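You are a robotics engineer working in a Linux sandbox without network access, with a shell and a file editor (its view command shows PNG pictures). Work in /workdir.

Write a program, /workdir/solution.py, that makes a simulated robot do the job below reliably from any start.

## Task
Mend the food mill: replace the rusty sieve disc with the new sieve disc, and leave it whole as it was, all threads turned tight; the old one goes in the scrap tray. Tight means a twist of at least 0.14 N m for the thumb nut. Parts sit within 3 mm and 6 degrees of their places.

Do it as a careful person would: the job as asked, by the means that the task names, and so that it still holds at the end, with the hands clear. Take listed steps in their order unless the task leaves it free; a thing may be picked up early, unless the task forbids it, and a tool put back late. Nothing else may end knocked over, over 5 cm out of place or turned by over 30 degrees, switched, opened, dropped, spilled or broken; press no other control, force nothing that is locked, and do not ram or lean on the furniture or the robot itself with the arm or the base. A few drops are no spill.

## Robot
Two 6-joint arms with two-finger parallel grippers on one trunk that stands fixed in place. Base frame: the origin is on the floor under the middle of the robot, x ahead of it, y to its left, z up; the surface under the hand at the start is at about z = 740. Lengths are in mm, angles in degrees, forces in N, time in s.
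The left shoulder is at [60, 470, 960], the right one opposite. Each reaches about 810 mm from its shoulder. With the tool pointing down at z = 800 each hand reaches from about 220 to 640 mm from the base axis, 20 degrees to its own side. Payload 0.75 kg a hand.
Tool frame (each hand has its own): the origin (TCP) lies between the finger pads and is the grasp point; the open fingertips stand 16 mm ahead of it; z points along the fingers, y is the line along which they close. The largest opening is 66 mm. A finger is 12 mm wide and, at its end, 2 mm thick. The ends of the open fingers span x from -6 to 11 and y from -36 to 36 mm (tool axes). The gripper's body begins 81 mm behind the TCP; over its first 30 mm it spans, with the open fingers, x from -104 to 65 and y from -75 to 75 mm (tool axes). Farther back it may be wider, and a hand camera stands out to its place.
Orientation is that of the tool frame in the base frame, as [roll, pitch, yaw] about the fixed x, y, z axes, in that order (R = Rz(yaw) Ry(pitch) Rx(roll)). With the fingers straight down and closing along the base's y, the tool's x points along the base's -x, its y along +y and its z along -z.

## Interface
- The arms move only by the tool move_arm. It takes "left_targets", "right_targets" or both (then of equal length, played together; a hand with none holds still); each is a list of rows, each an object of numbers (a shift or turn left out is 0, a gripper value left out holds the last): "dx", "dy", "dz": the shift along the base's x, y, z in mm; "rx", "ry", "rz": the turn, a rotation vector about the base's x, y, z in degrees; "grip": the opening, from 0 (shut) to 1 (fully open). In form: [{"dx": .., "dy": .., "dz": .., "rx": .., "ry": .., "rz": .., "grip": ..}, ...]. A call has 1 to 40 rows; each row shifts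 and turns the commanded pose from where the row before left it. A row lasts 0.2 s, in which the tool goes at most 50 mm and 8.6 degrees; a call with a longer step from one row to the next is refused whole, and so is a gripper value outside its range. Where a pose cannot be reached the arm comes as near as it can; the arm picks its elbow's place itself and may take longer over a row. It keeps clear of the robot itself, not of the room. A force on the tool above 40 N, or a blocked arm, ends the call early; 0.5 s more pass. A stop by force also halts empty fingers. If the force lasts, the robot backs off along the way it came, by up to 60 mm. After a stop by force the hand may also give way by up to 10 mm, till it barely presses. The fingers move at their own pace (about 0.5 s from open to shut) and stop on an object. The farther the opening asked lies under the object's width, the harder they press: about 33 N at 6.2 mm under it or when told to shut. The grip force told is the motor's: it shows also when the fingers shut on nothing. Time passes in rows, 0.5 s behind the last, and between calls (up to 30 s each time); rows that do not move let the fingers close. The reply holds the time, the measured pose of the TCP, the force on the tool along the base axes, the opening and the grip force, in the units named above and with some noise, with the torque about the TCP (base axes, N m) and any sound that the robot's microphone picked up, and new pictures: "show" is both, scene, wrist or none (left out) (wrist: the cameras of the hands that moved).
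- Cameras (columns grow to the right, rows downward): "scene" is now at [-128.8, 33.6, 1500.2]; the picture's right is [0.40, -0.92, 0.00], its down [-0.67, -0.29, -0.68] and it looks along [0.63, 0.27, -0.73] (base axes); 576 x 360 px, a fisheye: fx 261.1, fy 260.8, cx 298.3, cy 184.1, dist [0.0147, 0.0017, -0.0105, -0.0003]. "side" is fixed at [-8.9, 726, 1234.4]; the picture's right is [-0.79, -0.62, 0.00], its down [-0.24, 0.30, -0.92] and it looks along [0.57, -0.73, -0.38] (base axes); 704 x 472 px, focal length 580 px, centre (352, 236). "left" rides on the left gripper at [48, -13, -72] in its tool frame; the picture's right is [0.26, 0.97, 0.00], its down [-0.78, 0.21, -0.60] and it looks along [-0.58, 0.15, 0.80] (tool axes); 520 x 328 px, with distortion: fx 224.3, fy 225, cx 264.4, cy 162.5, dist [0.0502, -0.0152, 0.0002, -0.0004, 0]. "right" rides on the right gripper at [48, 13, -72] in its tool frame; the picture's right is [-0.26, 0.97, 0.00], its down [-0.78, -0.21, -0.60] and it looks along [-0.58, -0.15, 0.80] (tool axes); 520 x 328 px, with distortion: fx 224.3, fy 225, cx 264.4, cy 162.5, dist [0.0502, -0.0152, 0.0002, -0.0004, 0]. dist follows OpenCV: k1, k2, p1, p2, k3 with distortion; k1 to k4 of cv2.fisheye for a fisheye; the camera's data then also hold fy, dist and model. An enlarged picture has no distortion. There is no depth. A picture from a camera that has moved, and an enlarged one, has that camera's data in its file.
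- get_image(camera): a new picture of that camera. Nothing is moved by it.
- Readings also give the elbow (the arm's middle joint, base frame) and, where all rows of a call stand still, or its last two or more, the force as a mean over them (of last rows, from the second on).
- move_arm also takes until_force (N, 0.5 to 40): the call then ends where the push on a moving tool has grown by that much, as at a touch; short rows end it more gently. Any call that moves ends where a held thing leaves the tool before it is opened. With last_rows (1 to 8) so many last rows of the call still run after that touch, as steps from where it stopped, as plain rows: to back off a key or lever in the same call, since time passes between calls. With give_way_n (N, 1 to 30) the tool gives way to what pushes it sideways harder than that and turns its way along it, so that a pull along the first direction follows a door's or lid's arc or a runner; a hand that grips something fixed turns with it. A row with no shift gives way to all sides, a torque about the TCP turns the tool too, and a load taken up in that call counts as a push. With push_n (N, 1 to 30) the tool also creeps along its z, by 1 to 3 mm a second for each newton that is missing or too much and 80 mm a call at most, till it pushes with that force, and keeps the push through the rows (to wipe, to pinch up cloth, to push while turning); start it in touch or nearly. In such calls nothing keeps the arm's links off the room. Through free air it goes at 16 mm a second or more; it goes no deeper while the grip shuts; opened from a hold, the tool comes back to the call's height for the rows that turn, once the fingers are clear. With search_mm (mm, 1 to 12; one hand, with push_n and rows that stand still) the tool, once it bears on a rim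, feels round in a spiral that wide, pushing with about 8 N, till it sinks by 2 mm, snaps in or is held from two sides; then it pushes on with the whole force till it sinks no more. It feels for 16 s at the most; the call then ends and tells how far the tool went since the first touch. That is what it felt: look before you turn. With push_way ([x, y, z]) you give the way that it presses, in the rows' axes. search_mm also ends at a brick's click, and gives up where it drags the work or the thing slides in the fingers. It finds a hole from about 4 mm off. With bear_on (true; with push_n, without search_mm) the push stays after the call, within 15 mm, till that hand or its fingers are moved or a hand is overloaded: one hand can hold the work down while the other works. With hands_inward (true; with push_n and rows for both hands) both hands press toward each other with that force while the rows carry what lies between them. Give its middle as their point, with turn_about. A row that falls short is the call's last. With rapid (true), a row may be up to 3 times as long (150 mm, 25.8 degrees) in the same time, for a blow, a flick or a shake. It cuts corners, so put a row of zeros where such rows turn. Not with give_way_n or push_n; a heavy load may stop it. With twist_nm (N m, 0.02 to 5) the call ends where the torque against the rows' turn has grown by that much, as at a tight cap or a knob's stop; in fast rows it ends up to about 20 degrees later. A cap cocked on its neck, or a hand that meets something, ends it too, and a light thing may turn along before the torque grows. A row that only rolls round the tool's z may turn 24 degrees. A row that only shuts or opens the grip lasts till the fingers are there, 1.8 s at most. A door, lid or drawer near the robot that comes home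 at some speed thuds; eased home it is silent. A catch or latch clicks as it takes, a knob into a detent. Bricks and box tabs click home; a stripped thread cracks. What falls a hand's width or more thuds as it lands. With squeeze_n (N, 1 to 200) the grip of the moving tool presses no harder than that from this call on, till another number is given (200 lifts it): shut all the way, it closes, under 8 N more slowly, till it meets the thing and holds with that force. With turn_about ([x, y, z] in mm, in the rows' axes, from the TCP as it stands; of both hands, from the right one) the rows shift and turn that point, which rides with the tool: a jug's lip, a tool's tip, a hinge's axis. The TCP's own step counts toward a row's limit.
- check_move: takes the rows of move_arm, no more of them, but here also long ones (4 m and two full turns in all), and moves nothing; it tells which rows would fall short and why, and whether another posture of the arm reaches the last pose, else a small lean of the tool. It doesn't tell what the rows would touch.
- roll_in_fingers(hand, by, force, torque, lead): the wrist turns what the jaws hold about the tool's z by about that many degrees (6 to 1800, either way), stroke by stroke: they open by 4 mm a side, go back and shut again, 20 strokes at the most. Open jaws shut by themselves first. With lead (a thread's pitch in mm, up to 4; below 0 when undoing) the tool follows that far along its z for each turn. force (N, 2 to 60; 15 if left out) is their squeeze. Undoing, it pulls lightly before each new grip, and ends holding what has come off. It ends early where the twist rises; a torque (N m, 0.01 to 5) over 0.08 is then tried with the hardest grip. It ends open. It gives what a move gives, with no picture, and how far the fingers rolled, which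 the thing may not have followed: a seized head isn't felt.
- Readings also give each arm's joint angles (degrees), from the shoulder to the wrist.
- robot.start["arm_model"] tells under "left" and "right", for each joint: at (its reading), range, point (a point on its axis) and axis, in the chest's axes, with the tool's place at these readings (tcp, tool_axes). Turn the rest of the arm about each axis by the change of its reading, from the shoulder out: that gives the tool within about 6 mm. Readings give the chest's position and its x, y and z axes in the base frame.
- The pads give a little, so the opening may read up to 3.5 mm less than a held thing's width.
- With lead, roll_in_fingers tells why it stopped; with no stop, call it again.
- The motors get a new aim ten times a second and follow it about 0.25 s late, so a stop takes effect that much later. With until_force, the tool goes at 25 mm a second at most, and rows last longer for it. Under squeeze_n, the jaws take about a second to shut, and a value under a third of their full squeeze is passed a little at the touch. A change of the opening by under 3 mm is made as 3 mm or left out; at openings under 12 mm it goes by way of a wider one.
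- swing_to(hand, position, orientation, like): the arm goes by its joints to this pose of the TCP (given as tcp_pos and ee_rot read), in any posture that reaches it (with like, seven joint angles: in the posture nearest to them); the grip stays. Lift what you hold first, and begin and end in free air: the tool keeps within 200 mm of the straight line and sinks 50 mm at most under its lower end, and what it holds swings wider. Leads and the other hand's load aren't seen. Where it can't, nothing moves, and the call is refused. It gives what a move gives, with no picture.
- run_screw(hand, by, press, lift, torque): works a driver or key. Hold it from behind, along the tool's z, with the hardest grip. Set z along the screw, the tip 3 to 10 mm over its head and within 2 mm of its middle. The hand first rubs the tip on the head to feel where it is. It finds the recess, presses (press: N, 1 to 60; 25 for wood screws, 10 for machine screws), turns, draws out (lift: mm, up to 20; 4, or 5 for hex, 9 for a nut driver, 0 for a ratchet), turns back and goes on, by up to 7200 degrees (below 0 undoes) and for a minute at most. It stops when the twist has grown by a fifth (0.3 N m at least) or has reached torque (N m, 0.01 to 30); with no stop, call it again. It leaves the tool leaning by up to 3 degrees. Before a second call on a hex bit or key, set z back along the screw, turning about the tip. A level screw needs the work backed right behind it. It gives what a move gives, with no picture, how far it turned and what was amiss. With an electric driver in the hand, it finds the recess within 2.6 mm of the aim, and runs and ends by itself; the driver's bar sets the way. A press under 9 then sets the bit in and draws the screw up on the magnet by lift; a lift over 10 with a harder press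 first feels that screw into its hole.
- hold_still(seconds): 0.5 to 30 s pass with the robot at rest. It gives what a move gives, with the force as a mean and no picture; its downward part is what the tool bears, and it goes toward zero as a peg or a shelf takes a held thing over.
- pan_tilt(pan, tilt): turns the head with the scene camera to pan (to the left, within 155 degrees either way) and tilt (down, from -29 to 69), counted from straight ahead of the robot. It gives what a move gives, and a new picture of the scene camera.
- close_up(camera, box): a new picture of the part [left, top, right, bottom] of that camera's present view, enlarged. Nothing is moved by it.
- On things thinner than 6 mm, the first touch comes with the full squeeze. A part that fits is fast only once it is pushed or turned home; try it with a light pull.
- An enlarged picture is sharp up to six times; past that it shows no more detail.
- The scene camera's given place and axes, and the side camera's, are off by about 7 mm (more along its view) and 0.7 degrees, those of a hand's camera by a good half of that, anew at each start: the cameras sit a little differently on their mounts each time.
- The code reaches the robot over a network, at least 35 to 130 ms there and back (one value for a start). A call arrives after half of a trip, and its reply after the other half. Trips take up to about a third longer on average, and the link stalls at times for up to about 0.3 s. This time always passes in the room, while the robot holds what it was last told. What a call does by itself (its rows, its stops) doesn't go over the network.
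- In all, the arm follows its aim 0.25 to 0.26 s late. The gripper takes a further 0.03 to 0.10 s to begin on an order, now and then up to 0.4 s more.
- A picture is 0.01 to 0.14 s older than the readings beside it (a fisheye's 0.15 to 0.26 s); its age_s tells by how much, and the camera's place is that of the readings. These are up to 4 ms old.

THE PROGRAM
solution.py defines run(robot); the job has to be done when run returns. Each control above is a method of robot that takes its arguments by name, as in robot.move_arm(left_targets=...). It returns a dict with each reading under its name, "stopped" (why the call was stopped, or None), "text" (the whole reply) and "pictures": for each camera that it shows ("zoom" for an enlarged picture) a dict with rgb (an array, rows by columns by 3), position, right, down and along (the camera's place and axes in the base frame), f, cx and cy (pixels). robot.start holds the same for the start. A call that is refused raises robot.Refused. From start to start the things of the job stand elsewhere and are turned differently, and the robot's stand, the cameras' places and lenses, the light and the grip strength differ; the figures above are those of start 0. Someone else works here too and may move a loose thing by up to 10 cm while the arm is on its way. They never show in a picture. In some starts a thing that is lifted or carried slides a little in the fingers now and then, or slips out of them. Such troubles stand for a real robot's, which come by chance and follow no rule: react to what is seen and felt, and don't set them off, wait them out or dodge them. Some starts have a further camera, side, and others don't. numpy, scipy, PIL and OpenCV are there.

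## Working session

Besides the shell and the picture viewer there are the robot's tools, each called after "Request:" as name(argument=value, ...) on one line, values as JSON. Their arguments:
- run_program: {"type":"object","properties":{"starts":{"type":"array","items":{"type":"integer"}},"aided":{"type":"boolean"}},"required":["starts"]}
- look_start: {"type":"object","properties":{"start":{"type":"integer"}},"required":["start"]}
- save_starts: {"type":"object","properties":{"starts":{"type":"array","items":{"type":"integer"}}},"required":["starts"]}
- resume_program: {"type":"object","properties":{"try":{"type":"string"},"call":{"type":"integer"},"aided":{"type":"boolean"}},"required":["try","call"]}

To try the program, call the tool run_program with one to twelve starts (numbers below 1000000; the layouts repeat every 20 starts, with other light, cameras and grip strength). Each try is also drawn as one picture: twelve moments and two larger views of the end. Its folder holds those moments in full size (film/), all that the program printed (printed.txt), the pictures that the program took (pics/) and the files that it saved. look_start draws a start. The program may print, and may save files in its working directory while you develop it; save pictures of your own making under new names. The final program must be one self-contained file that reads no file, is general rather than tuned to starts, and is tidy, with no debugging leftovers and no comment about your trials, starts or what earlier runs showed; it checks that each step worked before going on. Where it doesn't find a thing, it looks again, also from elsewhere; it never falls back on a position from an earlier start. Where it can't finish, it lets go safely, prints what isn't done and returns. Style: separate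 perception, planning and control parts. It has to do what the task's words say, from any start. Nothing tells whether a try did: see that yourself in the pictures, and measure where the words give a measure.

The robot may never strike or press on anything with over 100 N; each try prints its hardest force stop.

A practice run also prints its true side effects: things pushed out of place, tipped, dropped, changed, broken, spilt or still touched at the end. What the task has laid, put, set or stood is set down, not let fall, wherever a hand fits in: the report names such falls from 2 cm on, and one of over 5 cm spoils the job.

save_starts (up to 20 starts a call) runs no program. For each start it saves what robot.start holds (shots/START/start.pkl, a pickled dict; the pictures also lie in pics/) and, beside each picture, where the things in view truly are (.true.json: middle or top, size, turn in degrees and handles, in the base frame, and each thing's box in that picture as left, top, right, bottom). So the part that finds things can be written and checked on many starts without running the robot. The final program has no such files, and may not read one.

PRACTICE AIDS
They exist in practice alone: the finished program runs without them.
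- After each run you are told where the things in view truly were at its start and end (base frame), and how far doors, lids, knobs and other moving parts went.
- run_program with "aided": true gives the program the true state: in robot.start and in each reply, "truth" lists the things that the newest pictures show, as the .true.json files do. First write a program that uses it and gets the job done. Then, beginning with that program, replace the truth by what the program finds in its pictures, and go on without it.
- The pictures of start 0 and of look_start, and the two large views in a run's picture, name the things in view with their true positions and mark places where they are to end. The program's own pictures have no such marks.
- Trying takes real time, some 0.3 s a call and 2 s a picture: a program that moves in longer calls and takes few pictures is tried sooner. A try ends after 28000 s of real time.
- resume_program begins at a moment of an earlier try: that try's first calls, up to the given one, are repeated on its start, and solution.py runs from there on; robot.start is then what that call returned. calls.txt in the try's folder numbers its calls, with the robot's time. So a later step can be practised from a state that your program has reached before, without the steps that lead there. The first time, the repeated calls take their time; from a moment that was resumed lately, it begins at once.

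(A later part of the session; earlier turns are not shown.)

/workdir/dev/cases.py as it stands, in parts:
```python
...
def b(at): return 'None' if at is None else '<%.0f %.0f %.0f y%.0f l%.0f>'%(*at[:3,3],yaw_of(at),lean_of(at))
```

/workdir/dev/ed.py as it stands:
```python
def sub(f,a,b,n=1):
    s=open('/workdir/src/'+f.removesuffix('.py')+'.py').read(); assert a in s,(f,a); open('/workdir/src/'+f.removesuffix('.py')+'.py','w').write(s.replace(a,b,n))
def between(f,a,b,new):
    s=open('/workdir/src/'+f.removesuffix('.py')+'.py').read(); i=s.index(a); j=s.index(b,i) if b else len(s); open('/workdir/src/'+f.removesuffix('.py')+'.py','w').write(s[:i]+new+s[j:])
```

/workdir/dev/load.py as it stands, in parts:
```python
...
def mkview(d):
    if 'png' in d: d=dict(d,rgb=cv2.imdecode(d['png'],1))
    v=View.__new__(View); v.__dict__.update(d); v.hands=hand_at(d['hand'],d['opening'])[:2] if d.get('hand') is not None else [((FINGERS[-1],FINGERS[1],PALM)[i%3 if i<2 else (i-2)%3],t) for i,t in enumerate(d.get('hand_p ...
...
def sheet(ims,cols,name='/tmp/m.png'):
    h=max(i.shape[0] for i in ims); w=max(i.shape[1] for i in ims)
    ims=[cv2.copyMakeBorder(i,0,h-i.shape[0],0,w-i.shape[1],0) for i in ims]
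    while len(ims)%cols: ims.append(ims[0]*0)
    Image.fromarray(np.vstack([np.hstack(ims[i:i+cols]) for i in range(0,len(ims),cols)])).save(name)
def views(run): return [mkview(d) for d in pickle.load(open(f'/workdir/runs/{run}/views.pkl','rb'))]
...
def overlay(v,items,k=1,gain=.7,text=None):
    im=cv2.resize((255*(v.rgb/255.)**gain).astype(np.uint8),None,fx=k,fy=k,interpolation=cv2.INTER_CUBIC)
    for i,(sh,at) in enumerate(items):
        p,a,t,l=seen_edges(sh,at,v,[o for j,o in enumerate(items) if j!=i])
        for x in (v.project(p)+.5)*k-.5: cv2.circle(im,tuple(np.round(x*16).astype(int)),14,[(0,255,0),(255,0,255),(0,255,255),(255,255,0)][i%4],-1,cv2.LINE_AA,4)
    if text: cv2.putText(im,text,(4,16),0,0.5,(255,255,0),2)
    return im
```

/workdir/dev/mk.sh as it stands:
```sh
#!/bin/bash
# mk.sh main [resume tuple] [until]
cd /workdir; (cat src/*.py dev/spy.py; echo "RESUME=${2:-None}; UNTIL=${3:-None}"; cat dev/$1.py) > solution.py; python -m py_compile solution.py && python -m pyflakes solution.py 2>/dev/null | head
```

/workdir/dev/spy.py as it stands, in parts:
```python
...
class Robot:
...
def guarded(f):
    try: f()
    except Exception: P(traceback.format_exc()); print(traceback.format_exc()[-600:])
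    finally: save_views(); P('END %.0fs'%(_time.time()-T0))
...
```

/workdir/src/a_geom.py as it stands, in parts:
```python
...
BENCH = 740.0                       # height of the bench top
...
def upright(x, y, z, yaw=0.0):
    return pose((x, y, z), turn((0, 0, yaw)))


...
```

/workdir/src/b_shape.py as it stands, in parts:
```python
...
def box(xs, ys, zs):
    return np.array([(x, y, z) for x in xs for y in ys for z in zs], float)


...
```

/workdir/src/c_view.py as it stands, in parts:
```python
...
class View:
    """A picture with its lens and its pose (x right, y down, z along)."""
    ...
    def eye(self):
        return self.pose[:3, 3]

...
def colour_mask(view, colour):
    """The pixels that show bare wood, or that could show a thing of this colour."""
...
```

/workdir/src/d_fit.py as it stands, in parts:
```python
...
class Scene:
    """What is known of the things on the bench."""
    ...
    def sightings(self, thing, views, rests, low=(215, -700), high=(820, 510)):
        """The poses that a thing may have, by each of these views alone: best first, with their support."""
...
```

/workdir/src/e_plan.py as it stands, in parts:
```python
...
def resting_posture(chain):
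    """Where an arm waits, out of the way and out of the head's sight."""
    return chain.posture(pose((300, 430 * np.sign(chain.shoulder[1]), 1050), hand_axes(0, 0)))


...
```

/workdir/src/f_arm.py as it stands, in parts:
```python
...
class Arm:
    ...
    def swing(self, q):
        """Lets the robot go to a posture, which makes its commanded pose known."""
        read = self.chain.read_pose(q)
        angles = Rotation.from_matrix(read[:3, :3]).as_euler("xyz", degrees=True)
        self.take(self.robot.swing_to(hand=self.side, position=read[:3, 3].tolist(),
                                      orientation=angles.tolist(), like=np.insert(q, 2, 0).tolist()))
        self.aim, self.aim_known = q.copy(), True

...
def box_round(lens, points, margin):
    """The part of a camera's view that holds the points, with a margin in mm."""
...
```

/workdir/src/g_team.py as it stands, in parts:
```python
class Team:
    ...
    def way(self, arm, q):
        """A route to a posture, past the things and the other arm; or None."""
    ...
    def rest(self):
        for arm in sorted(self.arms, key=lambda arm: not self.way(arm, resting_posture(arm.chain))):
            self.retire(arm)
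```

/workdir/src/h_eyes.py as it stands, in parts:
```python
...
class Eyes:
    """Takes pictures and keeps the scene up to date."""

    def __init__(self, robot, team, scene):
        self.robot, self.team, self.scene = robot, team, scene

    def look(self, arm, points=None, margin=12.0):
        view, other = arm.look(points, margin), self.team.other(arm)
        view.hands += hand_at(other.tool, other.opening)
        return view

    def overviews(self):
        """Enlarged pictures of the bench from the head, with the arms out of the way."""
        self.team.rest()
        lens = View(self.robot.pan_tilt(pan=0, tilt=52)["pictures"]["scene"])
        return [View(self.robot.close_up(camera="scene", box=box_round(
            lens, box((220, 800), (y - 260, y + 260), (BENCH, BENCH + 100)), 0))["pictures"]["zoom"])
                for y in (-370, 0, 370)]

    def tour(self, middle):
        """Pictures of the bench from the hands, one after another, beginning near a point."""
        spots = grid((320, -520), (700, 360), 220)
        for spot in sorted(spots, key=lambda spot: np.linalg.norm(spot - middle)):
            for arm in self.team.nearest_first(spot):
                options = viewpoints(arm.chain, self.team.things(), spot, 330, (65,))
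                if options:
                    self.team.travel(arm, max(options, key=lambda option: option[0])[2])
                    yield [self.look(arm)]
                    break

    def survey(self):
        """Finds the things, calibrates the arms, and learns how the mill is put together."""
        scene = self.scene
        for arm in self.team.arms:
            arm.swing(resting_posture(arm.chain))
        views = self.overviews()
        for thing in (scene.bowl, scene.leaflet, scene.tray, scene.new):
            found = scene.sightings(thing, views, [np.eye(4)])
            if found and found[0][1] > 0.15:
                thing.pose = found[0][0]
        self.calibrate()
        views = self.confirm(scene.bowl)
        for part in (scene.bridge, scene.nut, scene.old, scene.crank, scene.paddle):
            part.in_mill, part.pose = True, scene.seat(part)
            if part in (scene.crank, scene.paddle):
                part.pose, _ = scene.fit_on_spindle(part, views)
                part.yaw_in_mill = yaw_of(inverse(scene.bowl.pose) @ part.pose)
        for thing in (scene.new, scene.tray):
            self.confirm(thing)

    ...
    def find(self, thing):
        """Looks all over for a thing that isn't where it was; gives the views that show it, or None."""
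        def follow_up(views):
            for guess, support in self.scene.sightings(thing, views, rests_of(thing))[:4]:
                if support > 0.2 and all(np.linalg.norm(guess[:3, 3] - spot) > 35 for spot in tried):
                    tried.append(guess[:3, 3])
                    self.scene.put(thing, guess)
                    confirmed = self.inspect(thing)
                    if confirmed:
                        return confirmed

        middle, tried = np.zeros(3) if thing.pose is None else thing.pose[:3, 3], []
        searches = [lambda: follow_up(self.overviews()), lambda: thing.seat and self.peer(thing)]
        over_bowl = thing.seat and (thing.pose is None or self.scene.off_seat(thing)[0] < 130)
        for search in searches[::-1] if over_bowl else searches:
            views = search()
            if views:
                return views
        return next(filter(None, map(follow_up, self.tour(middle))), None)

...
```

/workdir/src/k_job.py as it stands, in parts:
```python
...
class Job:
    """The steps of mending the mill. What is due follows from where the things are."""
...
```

```bash
cd /workdir/dev; cat > lf.py <<'E'
from cases import *
import json,sys
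TR={}
for s in range(20):
    for f in glob.glob(f'/workdir/shots/{s}/pics/*.true.json'):
        d=json.load(open(f)); d=d if isinstance(d,list) else d.get('things',d)
        for t in d:
            if t['name']=='leaflet': TR[s]=(t.get('centre') or t.get('middle'),t['yaw'])
if not os.path.exists('/tmp/ov.pkl'):
    out={}
    for f in sorted(glob.glob('/workdir/runs/0[34]*_start*/views.pkl')):
        run=f.split('/')[3]
        if int(run[:3])<36: continue
        d=pickle.load(open(f,'rb'))[:4]
        if len(d)==4 and d[1]['call']==4: out[run]=d
    pickle.dump(out,open('/tmp/ov.pkl','wb'))
OV={r:[mkview(x) for x in d] for r,d in pickle.load(open('/tmp/ov.pkl','rb')).items()}
if __name__=='__main__':
    print(TR,len(OV))
    vs=OV['045_start60']; sc=Scene(); sc.bowl.pose=upright(473.7,-68.5,740,-48.5)
    ims=[cv2.resize(np.hstack([v.rgb,np.dstack([colour_mask(v,'steel'),colour_mask(v,'any'),colour_mask(v,'any')]).astype(np.uint8)*255]),None,fx=.6,fy=.6) for v in vs[1:]]
    sheet(ims,1)
E
python lf.py; grep -n "^def colour_mask" -B22 -A14 ../src/c_view.py
```

```text
{1: ([735.0, -155.0, 873.0], -83.0), 3: ([687.0, -173.0, 873.0], -91.0), 7: ([690.0, -67.0, 873.0], -90.0), 9: ([664.0, 68.0, 873.0], -85.0), 12: ([659.0, -172.0, 873.0], -88.0), 13: ([676.0, -83.0, 873.0], -88.0), 14: ([714.0, -39.0, 873.0], -99.0), 15: ([628.0, -137.0, 873.0], -94.0), 16: ([713.0, -160.0, 873.0], -101.0), 18: ([718.0, -69.0, 873.0], -86.0), 19: ([714.0, -151.0, 873.0], -83.0)} 39
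38-        elif k.any():
39-            x, y = flat[..., 0], flat[..., 1]
40-            gain = 1 + k[0] * r2 + k[1] * r2 ** 2 + k[4] * r2 ** 3
41-            flat = np.stack([x * gain + 2 * k[2] * x * y + k[3] * (r2 + 2 * x * x),
42-                             y * gain + 2 * k[3] * x * y + k[2] * (r2 + 2 * y * y)], -1)
43-        return np.where(ahead[..., None], flat * self.focal + self.centre, -1e4)
44-
45-    def inside(self, pixels, margin=0):
46-        return ((pixels >= margin) & (pixels <= np.array([self.width, self.height]) - 1 - margin)).all(-1)
47-
48-    def scale(self, points):
49-        """Pixels per mm at these points."""
50-        return self.focal[0] / np.maximum((points - self.eye) @ self.pose[:3, 2], 1.0)
51-
52-
53-def sample(image, pixels, smooth=True):
54-    """The image's values at an array of pixels with two leading axes."""
55-    pixels = pixels.astype(np.float32)
56-    return cv2.remap(image, pixels[..., 0], pixels[..., 1],
57-                     cv2.INTER_LINEAR if smooth else cv2.INTER_NEAREST)
58-
59-
60:def colour_mask(view, colour):
61-    """The pixels that show bare wood, or that could show a thing of this colour."""
62-    levels = np.log(cv2.GaussianBlur(view.rgb, (0, 0), 0.8).astype(np.float32) + 4)
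63-    redness, yellowness = levels[..., 0] - levels[..., 1], levels[..., 1] - levels[..., 2]
64-    dark = levels.max(2) < np.log(50)
65-    wood = (yellowness > 0.25) & (yellowness > 0.9 * redness) & (redness > 0.05) & ~dark
66-    return {"wood": wood, "any": ~wood, "steel": ~wood & (redness < 0.4) & ~dark, "red": redness > 0.85,
67-            "rust": ~wood & (redness > 0.2), "black": ~wood & (levels.max(2) < np.log(120))}[colour]
68-
69-
70-def tint(view, colour):
71-    """For each pixel, from -1 to 1, how much it looks like a part of this colour against the bowl's inside."""
72-    red, green, blue = cv2.GaussianBlur(view.rgb, (0, 0), 1.3).astype(np.float32).transpose(2, 0, 1) + 4
73-    if colour == "red":
74-        return np.clip((red - green - np.abs(green - blue) - 45) / 30, -1, 1)
```

View /tmp/m.png

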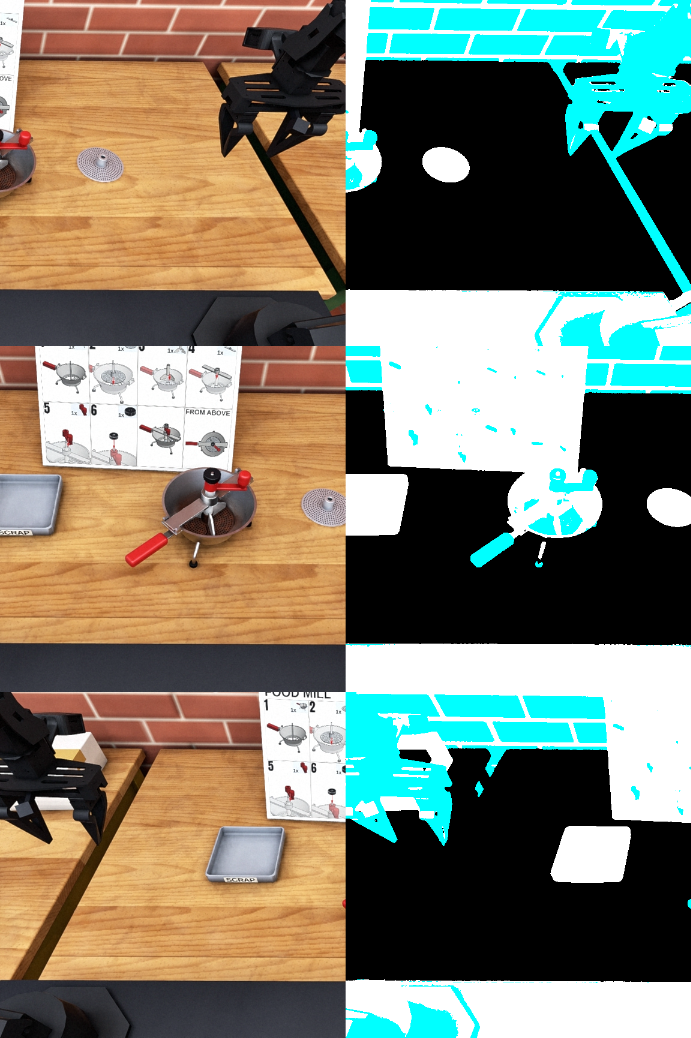

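```bash
cd /workdir/dev; cat > m_ov.py <<'E'
def run(robot):
    robot=Robot(robot); job=JOB[0]=Job(robot)
    def go():
        for arm in job.team.arms: arm.swing(resting_posture(arm.chain))
        views=job.eyes.overviews(); lens=SAVED[0]
        View(robot.close_up(camera="scene", box=box_round(lens, box((560, 880), (-500, 400), (BENCH, BENCH + 290)), 0))["pictures"]["zoom"])
        pickle.dump({k:v for k,v in TRUTH.items()},open('truth.pkl','wb'))
    guarded(go)
E
cd ..; bash dev/mk.sh m_ov
```

```text
(no output)
```

Request:
run_program(starts=[60,45,41,42,44,46,47,48,50,51], aided=true)

```text
start 60: the program ran to its end; ended at 6 s after 7 calls; force stops 0; side effects: none; picture: runs/046_start60/film.png
truly, at the start (base frame, mm): food mill bowl middle [439.0, -46.0, 821.0], turned -48.0 degrees; sieve disc middle [534.0, -342.0, 753.0], turned 177.0 degrees; mill paddle middle [475.0, -92.0, 821.0], turned -48.0 degrees; mill bridge middle [467.0, -84.0, 843.0], turned -48.0 degrees; mill crank middle [468.0, -112.0, 883.0], turned -88.0 degrees; thumb nut middle [467.0, -84.0, 894.0], turned -48.0 degrees; rusty sieve disc middle [467.0, -84.0, 786.0], turned -48.0 degrees; scrap tray top [525.0, 295.0, 744.0], turned -90.0 degrees; scrap tray middle [525.0, 295.0, 752.0], turned -90.0 degrees
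truly, at the end (base frame, mm): food mill bowl middle [439.0, -46.0, 821.0], turned -48.0 degrees; sieve disc middle [534.0, -342.0, 753.0], turned 177.0 degrees; mill paddle middle [475.0, -92.0, 821.0], turned -48.0 degrees; mill bridge middle [467.0, -84.0, 843.0], turned -48.0 degrees; mill crank middle [468.0, -112.0, 883.0], turned -88.0 degrees; thumb nut middle [467.0, -84.0, 894.0], turned -48.0 degrees; rusty sieve disc middle [467.0, -84.0, 786.0], turned -48.0 degrees; scrap tray top [525.0, 295.0, 744.0], turned -90.0 degrees; scrap tray middle [525.0, 295.0, 752.0], turned -90.0 degrees

start 45: the program ran to its end; ended at 5 s after 7 calls; force stops 0; side effects: none; picture: runs/046_start45/film.png
truly, at the start (base frame, mm): food mill bowl middle [439.0, -57.0, 821.0], turned -83.0 degrees; sieve disc middle [463.0, -291.0, 753.0], turned 3.0 degrees; mill paddle middle [442.0, -115.0, 821.0], turned -83.0 degrees; mill bridge middle [440.0, -104.0, 843.0], turned -83.0 degrees; mill crank middle [425.0, -128.0, 883.0], turned -123.0 degrees; thumb nut middle [440.0, -104.0, 894.0], turned -83.0 degrees; rusty sieve disc middle [440.0, -104.0, 786.0], turned -83.0 degrees; scrap tray top [575.0, 245.0, 744.0], turned -90.0 degrees; scrap tray middle [575.0, 245.0, 752.0], turned -90.0 degrees
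truly, at the end (base frame, mm): food mill bowl middle [439.0, -57.0, 821.0], turned -83.0 degrees; sieve disc middle [463.0, -291.0, 753.0], turned 3.0 degrees; mill paddle middle [442.0, -115.0, 821.0], turned -83.0 degrees; mill bridge middle [440.0, -104.0, 843.0], turned -83.0 degrees; mill crank middle [425.0, -128.0, 883.0], turned -123.0 degrees; thumb nut middle [440.0, -104.0, 894.0], turned -83.0 degrees; rusty sieve disc middle [440.0, -104.0, 786.0], turned -83.0 degrees; scrap tray top [575.0, 245.0, 744.0], turned -90.0 degrees; scrap tray middle [575.0, 245.0, 752.0], turned -90.0 degrees

start 41: the program ran to its end; ended at 5 s after 7 calls; force stops 0; side effects: none; picture: runs/046_start41/film.png
truly, at the start (base frame, mm): food mill bowl middle [381.0, 5.0, 821.0], turned -121.0 degrees; sieve disc middle [454.0, -295.0, 753.0], turned -134.0 degrees; mill paddle middle [347.0, -43.0, 821.0], turned -121.0 degrees; mill bridge middle [353.0, -33.0, 843.0], turned -121.0 degrees; mill crank middle [327.0, -42.0, 883.0], turned -161.0 degrees; thumb nut middle [353.0, -33.0, 894.0], turned -121.0 degrees; rusty sieve disc middle [353.0, -33.0, 786.0], turned -121.0 degrees; scrap tray top [475.0, 295.0, 744.0], turned -90.0 degrees; scrap tray middle [475.0, 295.0, 752.0], turned -90.0 degrees
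truly, at the end (base frame, mm): food mill bowl middle [381.0, 5.0, 821.0], turned -121.0 degrees; sieve disc middle [454.0, -295.0, 753.0], turned -134.0 degrees; mill paddle middle [347.0, -43.0, 821.0], turned -121.0 degrees; mill bridge middle [353.0, -33.0, 843.0], turned -121.0 degrees; mill crank middle [327.0, -42.0, 883.0], turned -161.0 degrees; thumb nut middle [353.0, -33.0, 894.0], turned -121.0 degrees; rusty sieve disc middle [353.0, -33.0, 786.0], turned -121.0 degrees; scrap tray top [475.0, 295.0, 744.0], turned -90.0 degrees; scrap tray middle [475.0, 295.0, 752.0], turned -90.0 degrees

start 42: the program ran to its end; ended at 5 s after 7 calls; force stops 0; side effects: none; picture: runs/046_start42/film.png
truly, at the start (base frame, mm): food mill bowl middle [430.0, -99.0, 821.0], turned -128.0 degrees; sieve disc middle [537.0, -382.0, 753.0], turned 34.0 degrees; mill paddle middle [391.0, -142.0, 821.0], turned -128.0 degrees; mill bridge middle [398.0, -133.0, 843.0], turned -128.0 degrees; mill crank middle [370.0, -139.0, 883.0], turned -168.0 degrees; thumb nut middle [398.0, -133.0, 894.0], turned -128.0 degrees; rusty sieve disc middle [398.0, -133.0, 786.0], turned -128.0 degrees; scrap tray top [525.0, 245.0, 744.0], turned -90.0 degrees; scrap tray middle [525.0, 245.0, 752.0], turned -90.0 degrees; leaflet middle [747.0, -78.0, 873.0], turned -88.0 degrees
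truly, at the end (base frame, mm): food mill bowl middle [430.0, -99.0, 821.0], turned -128.0 degrees; sieve disc middle [537.0, -382.0, 753.0], turned 34.0 degrees; mill paddle middle [391.0, -142.0, 821.0], turned -128.0 degrees; mill bridge middle [398.0, -133.0, 843.0], turned -128.0 degrees; mill crank middle [370.0, -139.0, 883.0], turned -168.0 degrees; thumb nut middle [398.0, -133.0, 894.0], turned -128.0 degrees; rusty sieve disc middle [398.0, -133.0, 786.0], turned -128.0 degrees; scrap tray top [525.0, 245.0, 744.0], turned -90.0 degrees; scrap tray middle [525.0, 245.0, 752.0], turned -90.0 degrees

start 44: the program ran to its end; ended at 5 s after 7 calls; force stops 0; side effects: none; picture: runs/046_start44/film.png
truly, at the start (base frame, mm): food mill bowl middle [365.0, 0.0, 821.0], turned -65.0 degrees; sieve disc middle [475.0, -279.0, 753.0], turned -96.0 degrees; mill paddle middle [386.0, -54.0, 821.0], turned -65.0 degrees; mill bridge middle [381.0, -43.0, 843.0], turned -65.0 degrees; mill crank middle [374.0, -71.0, 883.0], turned -105.0 degrees; thumb nut middle [381.0, -43.0, 894.0], turned -65.0 degrees; rusty sieve disc middle [381.0, -43.0, 786.0], turned -65.0 degrees; scrap tray top [425.0, 295.0, 744.0], turned -90.0 degrees; scrap tray middle [425.0, 295.0, 752.0], turned -90.0 degrees; leaflet middle [645.0, 78.0, 873.0], turned -91.0 degrees
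truly, at the end (base frame, mm): food mill bowl middle [365.0, 0.0, 821.0], turned -65.0 degrees; sieve disc middle [475.0, -279.0, 753.0], turned -96.0 degrees; mill paddle middle [386.0, -54.0, 821.0], turned -65.0 degrees; mill bridge middle [381.0, -43.0, 843.0], turned -65.0 degrees; mill crank middle [374.0, -71.0, 883.0], turned -105.0 degrees; thumb nut middle [381.0, -43.0, 894.0], turned -65.0 degrees; rusty sieve disc middle [381.0, -43.0, 786.0], turned -65.0 degrees; scrap tray top [425.0, 295.0, 744.0], turned -90.0 degrees; scrap tray middle [425.0, 295.0, 752.0], turned -90.0 degrees

start 46: the program ran to its end; ended at 5 s after 7 calls; force stops 0; side effects: none; picture: runs/046_start46/film.png
truly, at the start (base frame, mm): food mill bowl middle [354.0, -102.0, 821.0], turned -61.0 degrees; sieve disc middle [320.0, -451.0, 753.0], turned -137.0 degrees; mill paddle middle [379.0, -155.0, 821.0], turned -61.0 degrees; mill bridge middle [373.0, -144.0, 843.0], turned -61.0 degrees; mill crank middle [368.0, -172.0, 883.0], turned -101.0 degrees; thumb nut middle [373.0, -144.0, 894.0], turned -61.0 degrees; rusty sieve disc middle [373.0, -144.0, 786.0], turned -61.0 degrees; scrap tray top [425.0, 195.0, 744.0], turned -90.0 degrees; scrap tray middle [425.0, 195.0, 752.0], turned -90.0 degrees
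truly, at the end (base frame, mm): food mill bowl middle [354.0, -102.0, 821.0], turned -61.0 degrees; sieve disc middle [320.0, -451.0, 753.0], turned -137.0 degrees; mill paddle middle [379.0, -155.0, 821.0], turned -61.0 degrees; mill bridge middle [373.0, -144.0, 843.0], turned -61.0 degrees; mill crank middle [368.0, -172.0, 883.0], turned -101.0 degrees; thumb nut middle [373.0, -144.0, 894.0], turned -61.0 degrees; rusty sieve disc middle [373.0, -144.0, 786.0], turned -61.0 degrees; scrap tray top [425.0, 195.0, 744.0], turned -90.0 degrees; scrap tray middle [425.0, 195.0, 752.0], turned -90.0 degrees

start 47: the program ran to its end; ended at 5 s after 7 calls; force stops 0; side effects: none; picture: runs/046_start47/film.png
truly, at the start (base frame, mm): food mill bowl middle [381.0, -92.0, 821.0], turned -103.0 degrees; sieve disc middle [393.0, -417.0, 753.0], turned -165.0 degrees; mill paddle middle [365.0, -148.0, 821.0], turned -103.0 degrees; mill bridge middle [367.0, -136.0, 843.0], turned -103.0 degrees; mill crank middle [345.0, -154.0, 883.0], turned -142.0 degrees; thumb nut middle [367.0, -136.0, 894.0], turned -103.0 degrees; rusty sieve disc middle [367.0, -136.0, 786.0], turned -103.0 degrees; scrap tray top [425.0, 195.0, 744.0], turned -90.0 degrees; leaflet middle [690.0, -67.0, 873.0], turned -90.0 degrees; scrap tray middle [425.0, 195.0, 752.0], turned -90.0 degrees
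truly, at the end (base frame, mm): food mill bowl middle [381.0, -92.0, 821.0], turned -103.0 degrees; sieve disc middle [393.0, -417.0, 753.0], turned -165.0 degrees; mill paddle middle [365.0, -148.0, 821.0], turned -103.0 degrees; mill bridge middle [367.0, -136.0, 843.0], turned -103.0 degrees; mill crank middle [345.0, -154.0, 883.0], turned -142.0 degrees; thumb nut middle [367.0, -136.0, 894.0], turned -103.0 degrees; rusty sieve disc middle [367.0, -136.0, 786.0], turned -103.0 degrees; scrap tray top [425.0, 195.0, 744.0], turned -90.0 degrees; scrap tray middle [425.0, 195.0, 752.0], turned -90.0 degrees

start 48: the program ran to its end; ended at 5 s after 7 calls; force stops 0; side effects: none; picture: runs/046_start48/film.png
truly, at the start (base frame, mm): food mill bowl middle [366.0, -112.0, 821.0], turned -82.0 degrees; sieve disc middle [295.0, -369.0, 753.0], turned -27.0 degrees; mill paddle middle [370.0, -170.0, 821.0], turned -82.0 degrees; mill bridge middle [368.0, -158.0, 843.0], turned -82.0 degrees; mill crank middle [353.0, -183.0, 883.0], turned -122.0 degrees; thumb nut middle [368.0, -158.0, 894.0], turned -82.0 degrees; rusty sieve disc middle [368.0, -158.0, 786.0], turned -82.0 degrees; scrap tray top [475.0, 195.0, 744.0], turned -90.0 degrees; scrap tray middle [475.0, 195.0, 752.0], turned -90.0 degrees
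truly, at the end (base frame, mm): food mill bowl middle [366.0, -112.0, 821.0], turned -82.0 degrees; sieve disc middle [295.0, -369.0, 753.0], turned -27.0 degrees; mill paddle middle [370.0, -170.0, 821.0], turned -82.0 degrees; mill bridge middle [368.0, -158.0, 843.0], turned -82.0 degrees; mill crank middle [353.0, -183.0, 883.0], turned -122.0 degrees; thumb nut middle [368.0, -158.0, 894.0], turned -82.0 degrees; rusty sieve disc middle [368.0, -158.0, 786.0], turned -82.0 degrees; scrap tray top [475.0, 195.0, 744.0], turned -90.0 degrees; scrap tray middle [475.0, 195.0, 752.0], turned -90.0 degrees

start 50: the program ran to its end; ended at 5 s after 7 calls; force stops 0; side effects: none; picture: runs/046_start50/film.png
truly, at the start (base frame, mm): food mill bowl middle [419.0, -95.0, 821.0], turned -129.0 degrees; sieve disc middle [506.0, -428.0, 753.0], turned -37.0 degrees; mill paddle middle [379.0, -137.0, 821.0], turned -129.0 degrees; mill bridge middle [386.0, -128.0, 843.0], turned -129.0 degrees; mill crank middle [358.0, -133.0, 883.0], turned -169.0 degrees; thumb nut middle [386.0, -128.0, 894.0], turned -129.0 degrees; rusty sieve disc middle [386.0, -128.0, 786.0], turned -129.0 degrees; scrap tray top [525.0, 195.0, 744.0], turned -90.0 degrees; scrap tray middle [525.0, 195.0, 752.0], turned -90.0 degrees
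truly, at the end (base frame, mm): food mill bowl middle [419.0, -95.0, 821.0], turned -129.0 degrees; sieve disc middle [506.0, -428.0, 753.0], turned -37.0 degrees; mill paddle middle [379.0, -137.0, 821.0], turned -129.0 degrees; mill bridge middle [386.0, -128.0, 843.0], turned -129.0 degrees; mill crank middle [358.0, -133.0, 883.0], turned -169.0 degrees; thumb nut middle [386.0, -128.0, 894.0], turned -129.0 degrees; rusty sieve disc middle [386.0, -128.0, 786.0], turned -129.0 degrees; scrap tray top [525.0, 195.0, 744.0], turned -90.0 degrees; scrap tray middle [525.0, 195.0, 752.0], turned -90.0 degrees

start 51: the program ran to its end; ended at 5 s after 7 calls; force stops 0; side effects: none; picture: runs/046_start51/film.png
truly, at the start (base frame, mm): food mill bowl middle [352.0, -77.0, 821.0], turned -41.0 degrees; sieve disc middle [502.0, -418.0, 753.0], turned 37.0 degrees; mill paddle middle [394.0, -118.0, 821.0], turned -41.0 degrees; mill bridge middle [385.0, -110.0, 843.0], turned -41.0 degrees; mill crank middle [389.0, -138.0, 883.0], turned -81.0 degrees; thumb nut middle [385.0, -110.0, 894.0], turned -41.0 degrees; rusty sieve disc middle [385.0, -110.0, 786.0], turned -41.0 degrees; scrap tray top [525.0, 195.0, 744.0], turned -90.0 degrees; scrap tray middle [525.0, 195.0, 752.0], turned -90.0 degrees
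truly, at the end (base frame, mm): food mill bowl middle [352.0, -77.0, 821.0], turned -41.0 degrees; sieve disc middle [502.0, -418.0, 753.0], turned 37.0 degrees; mill paddle middle [394.0, -118.0, 821.0], turned -41.0 degrees; mill bridge middle [385.0, -110.0, 843.0], turned -41.0 degrees; mill crank middle [389.0, -138.0, 883.0], turned -81.0 degrees; thumb nut middle [385.0, -110.0, 894.0], turned -41.0 degrees; rusty sieve disc middle [385.0, -110.0, 786.0], turned -41.0 degrees; scrap tray top [525.0, 195.0, 744.0], turned -90.0 degrees; scrap tray middle [525.0, 195.0, 752.0], turned -90.0 degrees
```

```bash
cd /workdir/dev; cat > lf2.py <<'E'
from cases import *
ims=[]
for f in sorted(glob.glob('/workdir/runs/046_start*')):
    vs=views(f.split('/')[-1]); sc=Scene(); t=time.time()
    sc.bowl.pose=sc.sightings(sc.bowl,vs[1:4],[np.eye(4)])[0][0]
    r=sc.sightings(sc.leaflet,vs[4:],[np.eye(4)],high=(900,510)); print(f[-2:],vs[4].rgb.shape,[(b(a),round(s,2)) for a,s in r[:3]],round(time.time()-t))
    ims.append(overlay(vs[4],[(sc.leaflet.shape,r[0][0])],k=.55,text=f[-2:]))
sheet(ims,4)
E
python lf2.py
```

```text
41 (576, 576, 3) [('<724 -173 740 y-82 l0>', np.float64(0.58)), ('<733 -167 740 y97 l0>', np.float64(0.35)), ('<834 -61 740 y-173 l0>', np.float64(0.22))] 14
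42 (576, 576, 3) [('<745 -86 740 y-88 l0>', np.float64(0.59)), ('<745 -89 740 y92 l0>', np.float64(0.33)), ('<729 -11 740 y-88 l0>', np.float64(0.3))] 12
44 (576, 576, 3) [('<613 77 740 y-91 l0>', np.float64(0.57)), ('<627 94 740 y89 l0>', np.float64(0.28)), ('<746 244 740 y14 l0>', np.float64(0.25))] 15
45 (576, 576, 3) [('<821 -193 740 y-84 l0>', np.float64(0.5)), ('<817 -183 740 y97 l0>', np.float64(0.36)), ('<819 -168 740 y-84 l0>', np.float64(0.32))] 11
46 (576, 576, 3) [('<704 -50 740 y-82 l0>', np.float64(0.71)), ('<698 -6 740 y-82 l0>', np.float64(0.48)), ('<705 -52 740 y99 l0>', np.float64(0.37))] 14
47 (576, 576, 3) [('<664 -49 740 y-89 l0>', np.float64(0.56)), ('<664 -1 740 y-89 l0>', np.float64(0.35)), ('<678 -65 740 y91 l0>', np.float64(0.34))] 15
48 (576, 576, 3) [('<716 -224 740 y-89 l0>', np.float64(0.54)), ('<719 -220 740 y92 l0>', np.float64(0.34)), ('<715 -160 740 y-88 l0>', np.float64(0.33))] 14
50 (576, 576, 3) [('<738 -41 740 y-81 l0>', np.float64(0.53)), ('<742 -43 740 y98 l0>', np.float64(0.38)), ('<731 5 740 y-81 l0>', np.float64(0.32))] 12
51 (576, 576, 3) [('<752 -271 740 y-94 l0>', np.float64(0.61)), ('<758 -271 740 y87 l0>', np.float64(0.47))] 11
60 (576, 576, 3) [('<744 71 740 y-94 l0>', np.float64(0.68)), ('<859 58 740 y86 l0>', np.float64(0.43)), ('<745 75 740 y87 l0>', np.float64(0.3))] 11
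```

View /tmp/m.png

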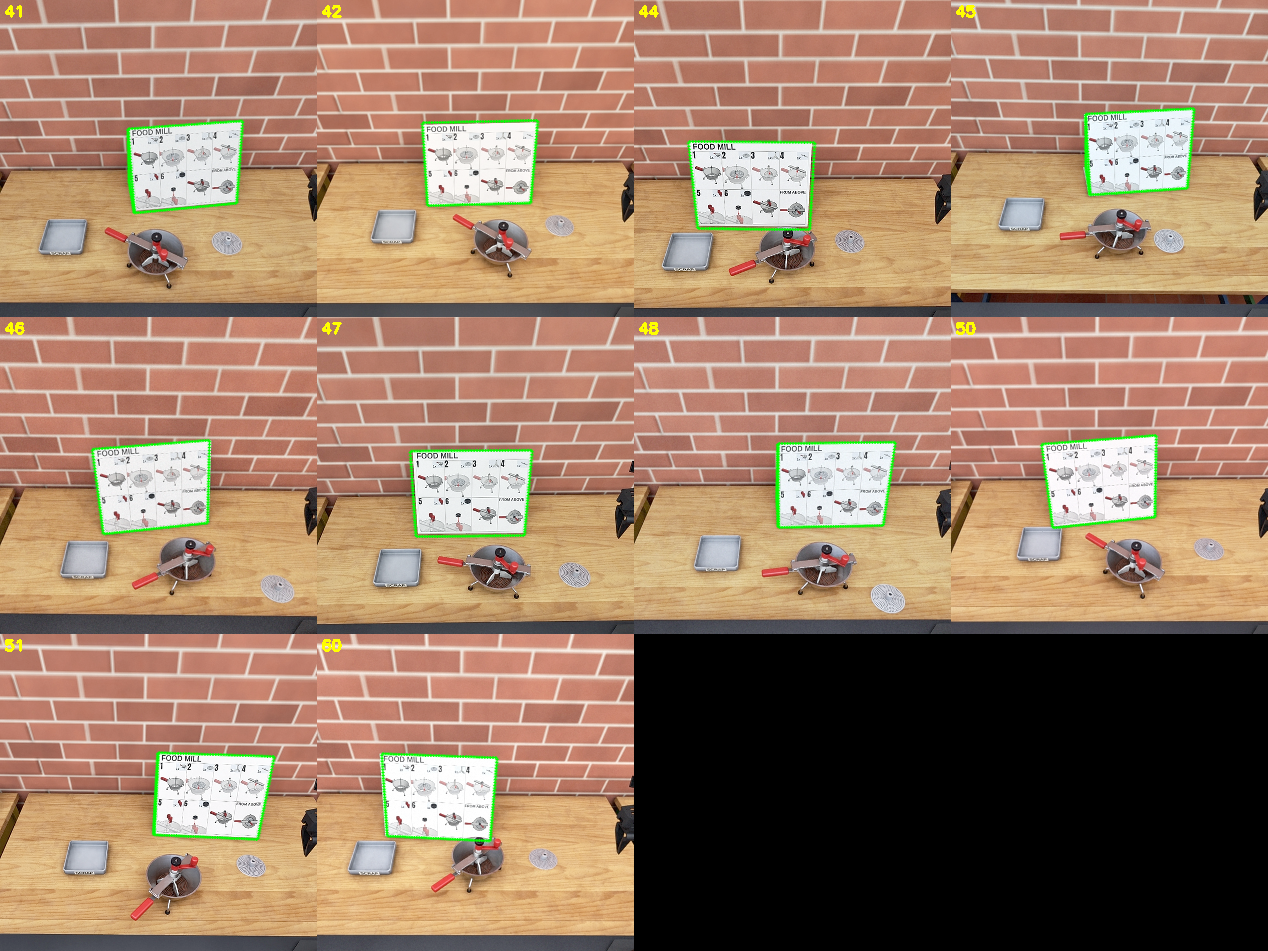

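```bash
cd /workdir/dev; cat > e1.py <<'E'
from ed import *
sub('h_eyes','''    """Takes pictures and keeps the scene up to date."""

''','''    """Takes pictures and keeps the scene up to date."""

    STRIPS = [box((220, 800), (y - 260, y + 260), (BENCH, BENCH + 100)) for y in (-370, 0, 370)]
    BACK = box((560, 880), (-500, 400), (BENCH, BENCH + 290))       # the back of the bench, with what stands there

''')
between('h_eyes','    def overviews(self):','    def tour','''    def overviews(self, regions):
        """Enlarged pictures of some regions from the head, with the arms out of the way."""
        self.team.rest()
        lens = View(self.robot.pan_tilt(pan=0, tilt=52)["pictures"]["scene"])
        return [View(self.robot.close_up(camera="scene", box=box_round(lens, region, 0))["pictures"]["zoom"])
                for region in regions]

''')
sub('h_eyes','''        views = self.overviews()
        for thing in (scene.bowl, scene.leaflet, scene.tray, scene.new):
            found = scene.sightings(thing, views, [np.eye(4)])
''','''        back, *strips = self.overviews([self.BACK, *self.STRIPS])
        for thing, views, far in ((scene.bowl, strips, 820), (scene.leaflet, [back], 900),
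                                  (scene.tray, strips, 820), (scene.new, strips, 820)):
            found = scene.sightings(thing, views, [np.eye(4)], high=(far, 510))
''')
sub('h_eyes','self.overviews())','self.overviews(self.STRIPS))')
E
python e1.py; cd ..; awk 'length>120{print FILENAME": "FNR}' src/*.py; grep -h "sightings(\(food mill\|scrap tray\|new disc\), \[V1,V2,V3" runs/04[015]_*/log.txt | sed 's/, \[V1.*-> //; s/ 740.0//g; s/ l0.0//g' | cut -c7-100 | sort | awk '{print}' | cut -c11-
```

```text
s(food mill[[<351.0 -137.1 y-115.6>,0.50],[<350.9 -137.5 y64.8>,0.00],[<350.9 -137.6
s(food mill[[<351.1 -134.0 y-76.7>,0.36],[<351.3 -134.4 y105.3>,0.00],[<351.3 -134.4
s(food mill[[<351.1 -134.0 y-76.7>,0.45],[<351.3 -134.4 y-76.3>,0.41],[<380.9 169.3 
s(food mill[[<351.7 -128.8 y-114.2>,0.34],[<351.6 -128.1 y71.0>,0.00],[<351.7 -128.2
s(food mill[[<352.8 -49.1 y-120.7>,0.50],[<418.1 257.6 y95.0>,0.15],[<743.5 -186.2 y
s(food mill[[<354.2 -152.7 y-87.3>,0.40],[<354.2 -152.7 y152.4>,0.01],[<354.4 -152.3
s(food mill[[<359.8 -125.8 y-100.8>,0.47],[<359.7 -125.2 y-127.4>,0.33],[<365.9 163.
s(food mill[[<366.8 -39.4 y-64.0>,0.47],[<356.8 269.1 y79.6>,0.04],[<366.8 -39.0 y16
s(food mill[[<369.5 -154.8 y-81.6>,0.52],[<369.4 -155.0 y101.8>,0.00],[<369.4 -155.1
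s(food mill[[<378.1 -129.3 y-116.2>,0.44],[<378.1 -129.6 y64.2>,0.00],[<378.1 -129.7
s(food mill[[<378.8 -115.9 y-37.8>,0.41],[<378.8 -115.8 y127.8>,0.02],[<378.6 -115.0
s(food mill[[<383.0 -134.8 y-129.0>,0.60],[<382.6 -135.0 y-129.0>,0.47],[<459.6 160.
s(food mill[[<388.8 -148.8 y-61.2>,0.43],[<388.8 -149.0 y119.5>,0.02],[<389.7 -148.8
s(food mill[[<388.8 -148.8 y-61.2>,0.54],[<389.6 -148.8 y-57.4>,0.37],[<388.8 -149.0
s(food mill[[<390.0 -105.7 y-41.3>,0.65],[<389.9 -105.7 y-41.3>,0.47],[<389.9 -105.8
s(food mill[[<396.0 -138.0 y-127.9>,0.33],[<395.8 -137.5 y-127.3>,0.00],[<395.7 -137
s(food mill[[<400.3 10.3 y-90.1>,0.50],[<366.8 250.8 y107.8>,0.09],[<578.2 -688.5 y-
s(food mill[[<409.0 7.8 y-91.3>,0.47],[<369.9 247.9 y110.5>,0.09],[<561.2 -665.6 y12
s(food mill[[<411.5 -187.2 y-80.8>,0.42],[<411.6 -186.9 y96.1>,0.00],[<411.6 -186.9 
s(food mill[[<413.9 -71.8 y-104.1>,0.45],[<754.3 -174.8 y152.1>,0.00],[<754.6 -174.8
s(food mill[[<414.2 -101.8 y-94.3>,0.34],[<381.2 197.6 y121.0>,0.03],[<415.8 -102.5 
s(food mill[[<424.3 -79.6 y-103.4>,0.41],[<421.0 276.6 y104.7>,0.09],[<618.1 -159.8 
s(food mill[[<440.6 -93.4 y-84.4>,0.45],[<441.0 -99.5 y-48.1>,0.22],[<515.0 253.2 y6
s(food mill[[<473.7 -68.5 y-48.5>,0.44],[<473.7 -68.7 y131.6>,0.06],[<473.6 -68.7 y-
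s(new disc[[<290.9 -394.4 y-0.0>,0.63],[<506.8 165.1 y-0.0>,0.13],[<441.5 172.6 y-0.
s(new disc[[<295.1 -366.6 y-0.0>,0.62],[<451.6 180.4 y-0.0>,0.15],[<516.9 179.4 y0.0
s(new disc[[<328.8 -357.5 y0.0>,0.52],[<404.2 183.2 y0.0>,0.16],[<404.2 178.1 y-0.0>
s(new disc[[<333.1 -453.4 y0.0>,0.57],[<418.2 172.6 y-0.0>,0.18],[<488.8 172.2 y0.0>
s(new disc[[<333.1 -453.4 y0.0>,0.57],[<418.2 172.6 y0.0>,0.18],[<488.6 172.0 y0.0>,
s(new disc[[<333.8 -310.2 y0.0>,0.59],[<333.5 -309.7 y0.0>,0.58],[<450.0 277.3 y-0.0
s(new disc[[<349.7 -346.3 y0.0>,0.62],[<483.4 174.6 y-0.0>,0.15],[<483.8 173.1 y0.0>
s(new disc[[<357.0 -442.0 y0.0>,0.59],[<532.0 174.1 y-0.1>,0.14],[<464.4 172.4 y0.0>
s(new disc[[<378.0 -337.4 y0.0>,0.59],[<386.3 -293.2 y-0.0>,0.16],[<513.6 183.3 y-0.
s(new disc[[<386.4 -403.1 y0.0>,0.52],[<386.3 182.0 y0.0>,0.13],[<389.3 181.6 y0.0>,
s(new disc[[<399.0 -316.7 y0.0>,0.56],[<399.1 -317.1 y0.0>,0.54],[<512.7 233.2 y0.0>
s(new disc[[<400.2 -454.3 y0.0>,0.53],[<436.0 171.0 y-0.0>,0.15],[<497.5 170.9 y-0.0
s(new disc[[<409.0 -372.0 y-0.1>,0.55],[<405.0 183.1 y-0.0>,0.14],[<472.6 170.3 y-0.
s(new disc[[<409.0 -372.0 y-0.1>,0.55],[<405.0 183.1 y-0.0>,0.14],[<472.6 170.3 y-0.
s(new disc[[<416.1 -216.0 y0.0>,0.60],[<416.8 -215.8 y0.0>,0.59],[<386.0 329.9 y0.0>
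s(new disc[[<420.8 -215.2 y-0.0>,0.55],[<420.2 -215.1 y-0.0>,0.55],[<402.7 267.8 y0.
s(new disc[[<452.8 -312.2 y-0.0>,0.60],[<452.1 -312.0 y-0.0>,0.56],[<448.7 256.5 y0.
s(new disc[[<455.3 -350.2 y-0.1>,0.55],[<462.4 -306.6 y-0.0>,0.13],[<447.5 223.8 y-0
s(new disc[[<458.0 -271.4 y-0.0>,0.53],[<457.4 -270.9 y-0.0>,0.49],[<382.5 276.7 y0.
s(new disc[[<460.7 -279.6 y0.0>,0.55],[<460.7 -279.5 y0.0>,0.55],[<558.9 246.5 y-0.0
s(new disc[[<502.2 -436.7 y-0.0>,0.52],[<491.7 217.8 y-0.0>,0.15],[<497.2 167.9 y-0.
s(new disc[[<502.9 -410.4 y-0.0>,0.58],[<511.7 180.2 y0.0>,0.14],[<512.1 179.0 y0.0>
s(new disc[[<533.3 -386.2 y-0.1>,0.52],[<498.7 214.0 y0.0>,0.11],[<501.7 219.4 y-0.0
s(new disc[[<535.7 -324.3 y-0.0>,0.59],[<535.7 -324.4 y-0.1>,0.56],[<511.1 292.8 y0.
s(scrap tray[[<403.8 295.3 y0.1>,0.63],[<406.7 295.0 y0.3>,0.52],[<801.4 -177.5 y86.
s(scrap tray[[<410.2 202.6 y0.8>,0.55],[<410.5 202.3 y90.8>,0.51],[<340.5 -367.3 y90
s(scrap tray[[<412.7 295.8 y90.5>,0.64],[<412.8 296.3 y90.5>,0.62],[<416.9 258.3 y9.
s(scrap tray[[<427.3 293.0 y89.5>,0.61],[<427.5 292.8 y89.6>,0.61],[<791.1 -182.9 y8
s(scrap tray[[<428.3 197.9 y89.9>,0.50],[<428.8 197.8 y89.8>,0.48],[<370.7 -339.8 y4
s(scrap tray[[<428.3 197.9 y89.9>,0.50],[<428.8 197.8 y89.8>,0.48],[<370.7 -339.8 y4
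s(scrap tray[[<432.5 204.0 y89.3>,0.52],[<428.9 204.0 y89.3>,0.48],[<359.6 -318.7 y9
s(scrap tray[[<443.7 193.8 y-0.6>,0.43],[<443.7 193.0 y-0.7>,0.42],[<294.7 -414.6 y8
s(scrap tray[[<443.7 193.8 y-0.6>,0.43],[<443.7 193.0 y-0.7>,0.42],[<294.7 -414.8 y8
s(scrap tray[[<456.7 190.9 y0.9>,0.52],[<456.8 190.9 y1.0>,0.47],[<343.4 -422.1 y8.3
s(scrap tray[[<465.6 191.8 y89.8>,0.54],[<465.2 191.6 y90.0>,0.46],[<302.9 -359.2 y8
s(scrap tray[[<469.5 254.0 y89.6>,0.56],[<469.3 254.2 y89.5>,0.55],[<334.6 -316.9 y7
s(scrap tray[[<470.9 273.9 y-0.4>,0.54],[<471.0 274.1 y89.8>,0.50],[<410.3 -279.2 y0
s(scrap tray[[<471.3 242.2 y89.7>,0.61],[<471.8 242.2 y89.7>,0.59],[<403.7 -358.4 y7
s(scrap tray[[<473.2 199.8 y90.2>,0.58],[<473.4 199.8 y90.1>,0.52],[<249.5 -361.3 y5
s(scrap tray[[<476.2 297.4 y89.9>,0.55],[<475.3 297.8 y89.8>,0.52],[<341.1 -278.8 y5
s(scrap tray[[<489.7 194.6 y0.2>,0.46],[<485.3 194.5 y0.0>,0.44],[<318.3 -471.8 y5.7
s(scrap tray[[<495.1 -341.0 y4.4>,0.17],[<486.5 -330.7 y72.8>,0.12],[<494.7 -297.6 y
s(scrap tray[[<505.1 194.0 y-0.1>,0.59],[<505.1 193.9 y0.0>,0.56],[<309.4 -312.4 y-0
s(scrap tray[[<518.2 187.5 y90.2>,0.63],[<518.4 187.6 y90.2>,0.56],[<468.9 -401.0 y5
s(scrap tray[[<519.0 233.3 y-0.0>,0.49],[<519.6 233.2 y-0.0>,0.45],[<484.9 -352.8 y9
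s(scrap tray[[<534.3 199.6 y-0.4>,0.47],[<534.9 200.0 y89.6>,0.43],[<443.8 -372.8 y8
s(scrap tray[[<536.2 202.4 y0.0>,0.45],[<536.6 203.2 y-0.0>,0.45],[<339.8 -303.2 y-0
s(scrap tray[[<582.1 268.0 y-0.4>,0.44],[<582.0 267.9 y-0.4>,0.40],[<435.6 -223.9 y6
```

```bash
cd /workdir; bash dev/mk.sh m_job
```

```text
(no output)
```

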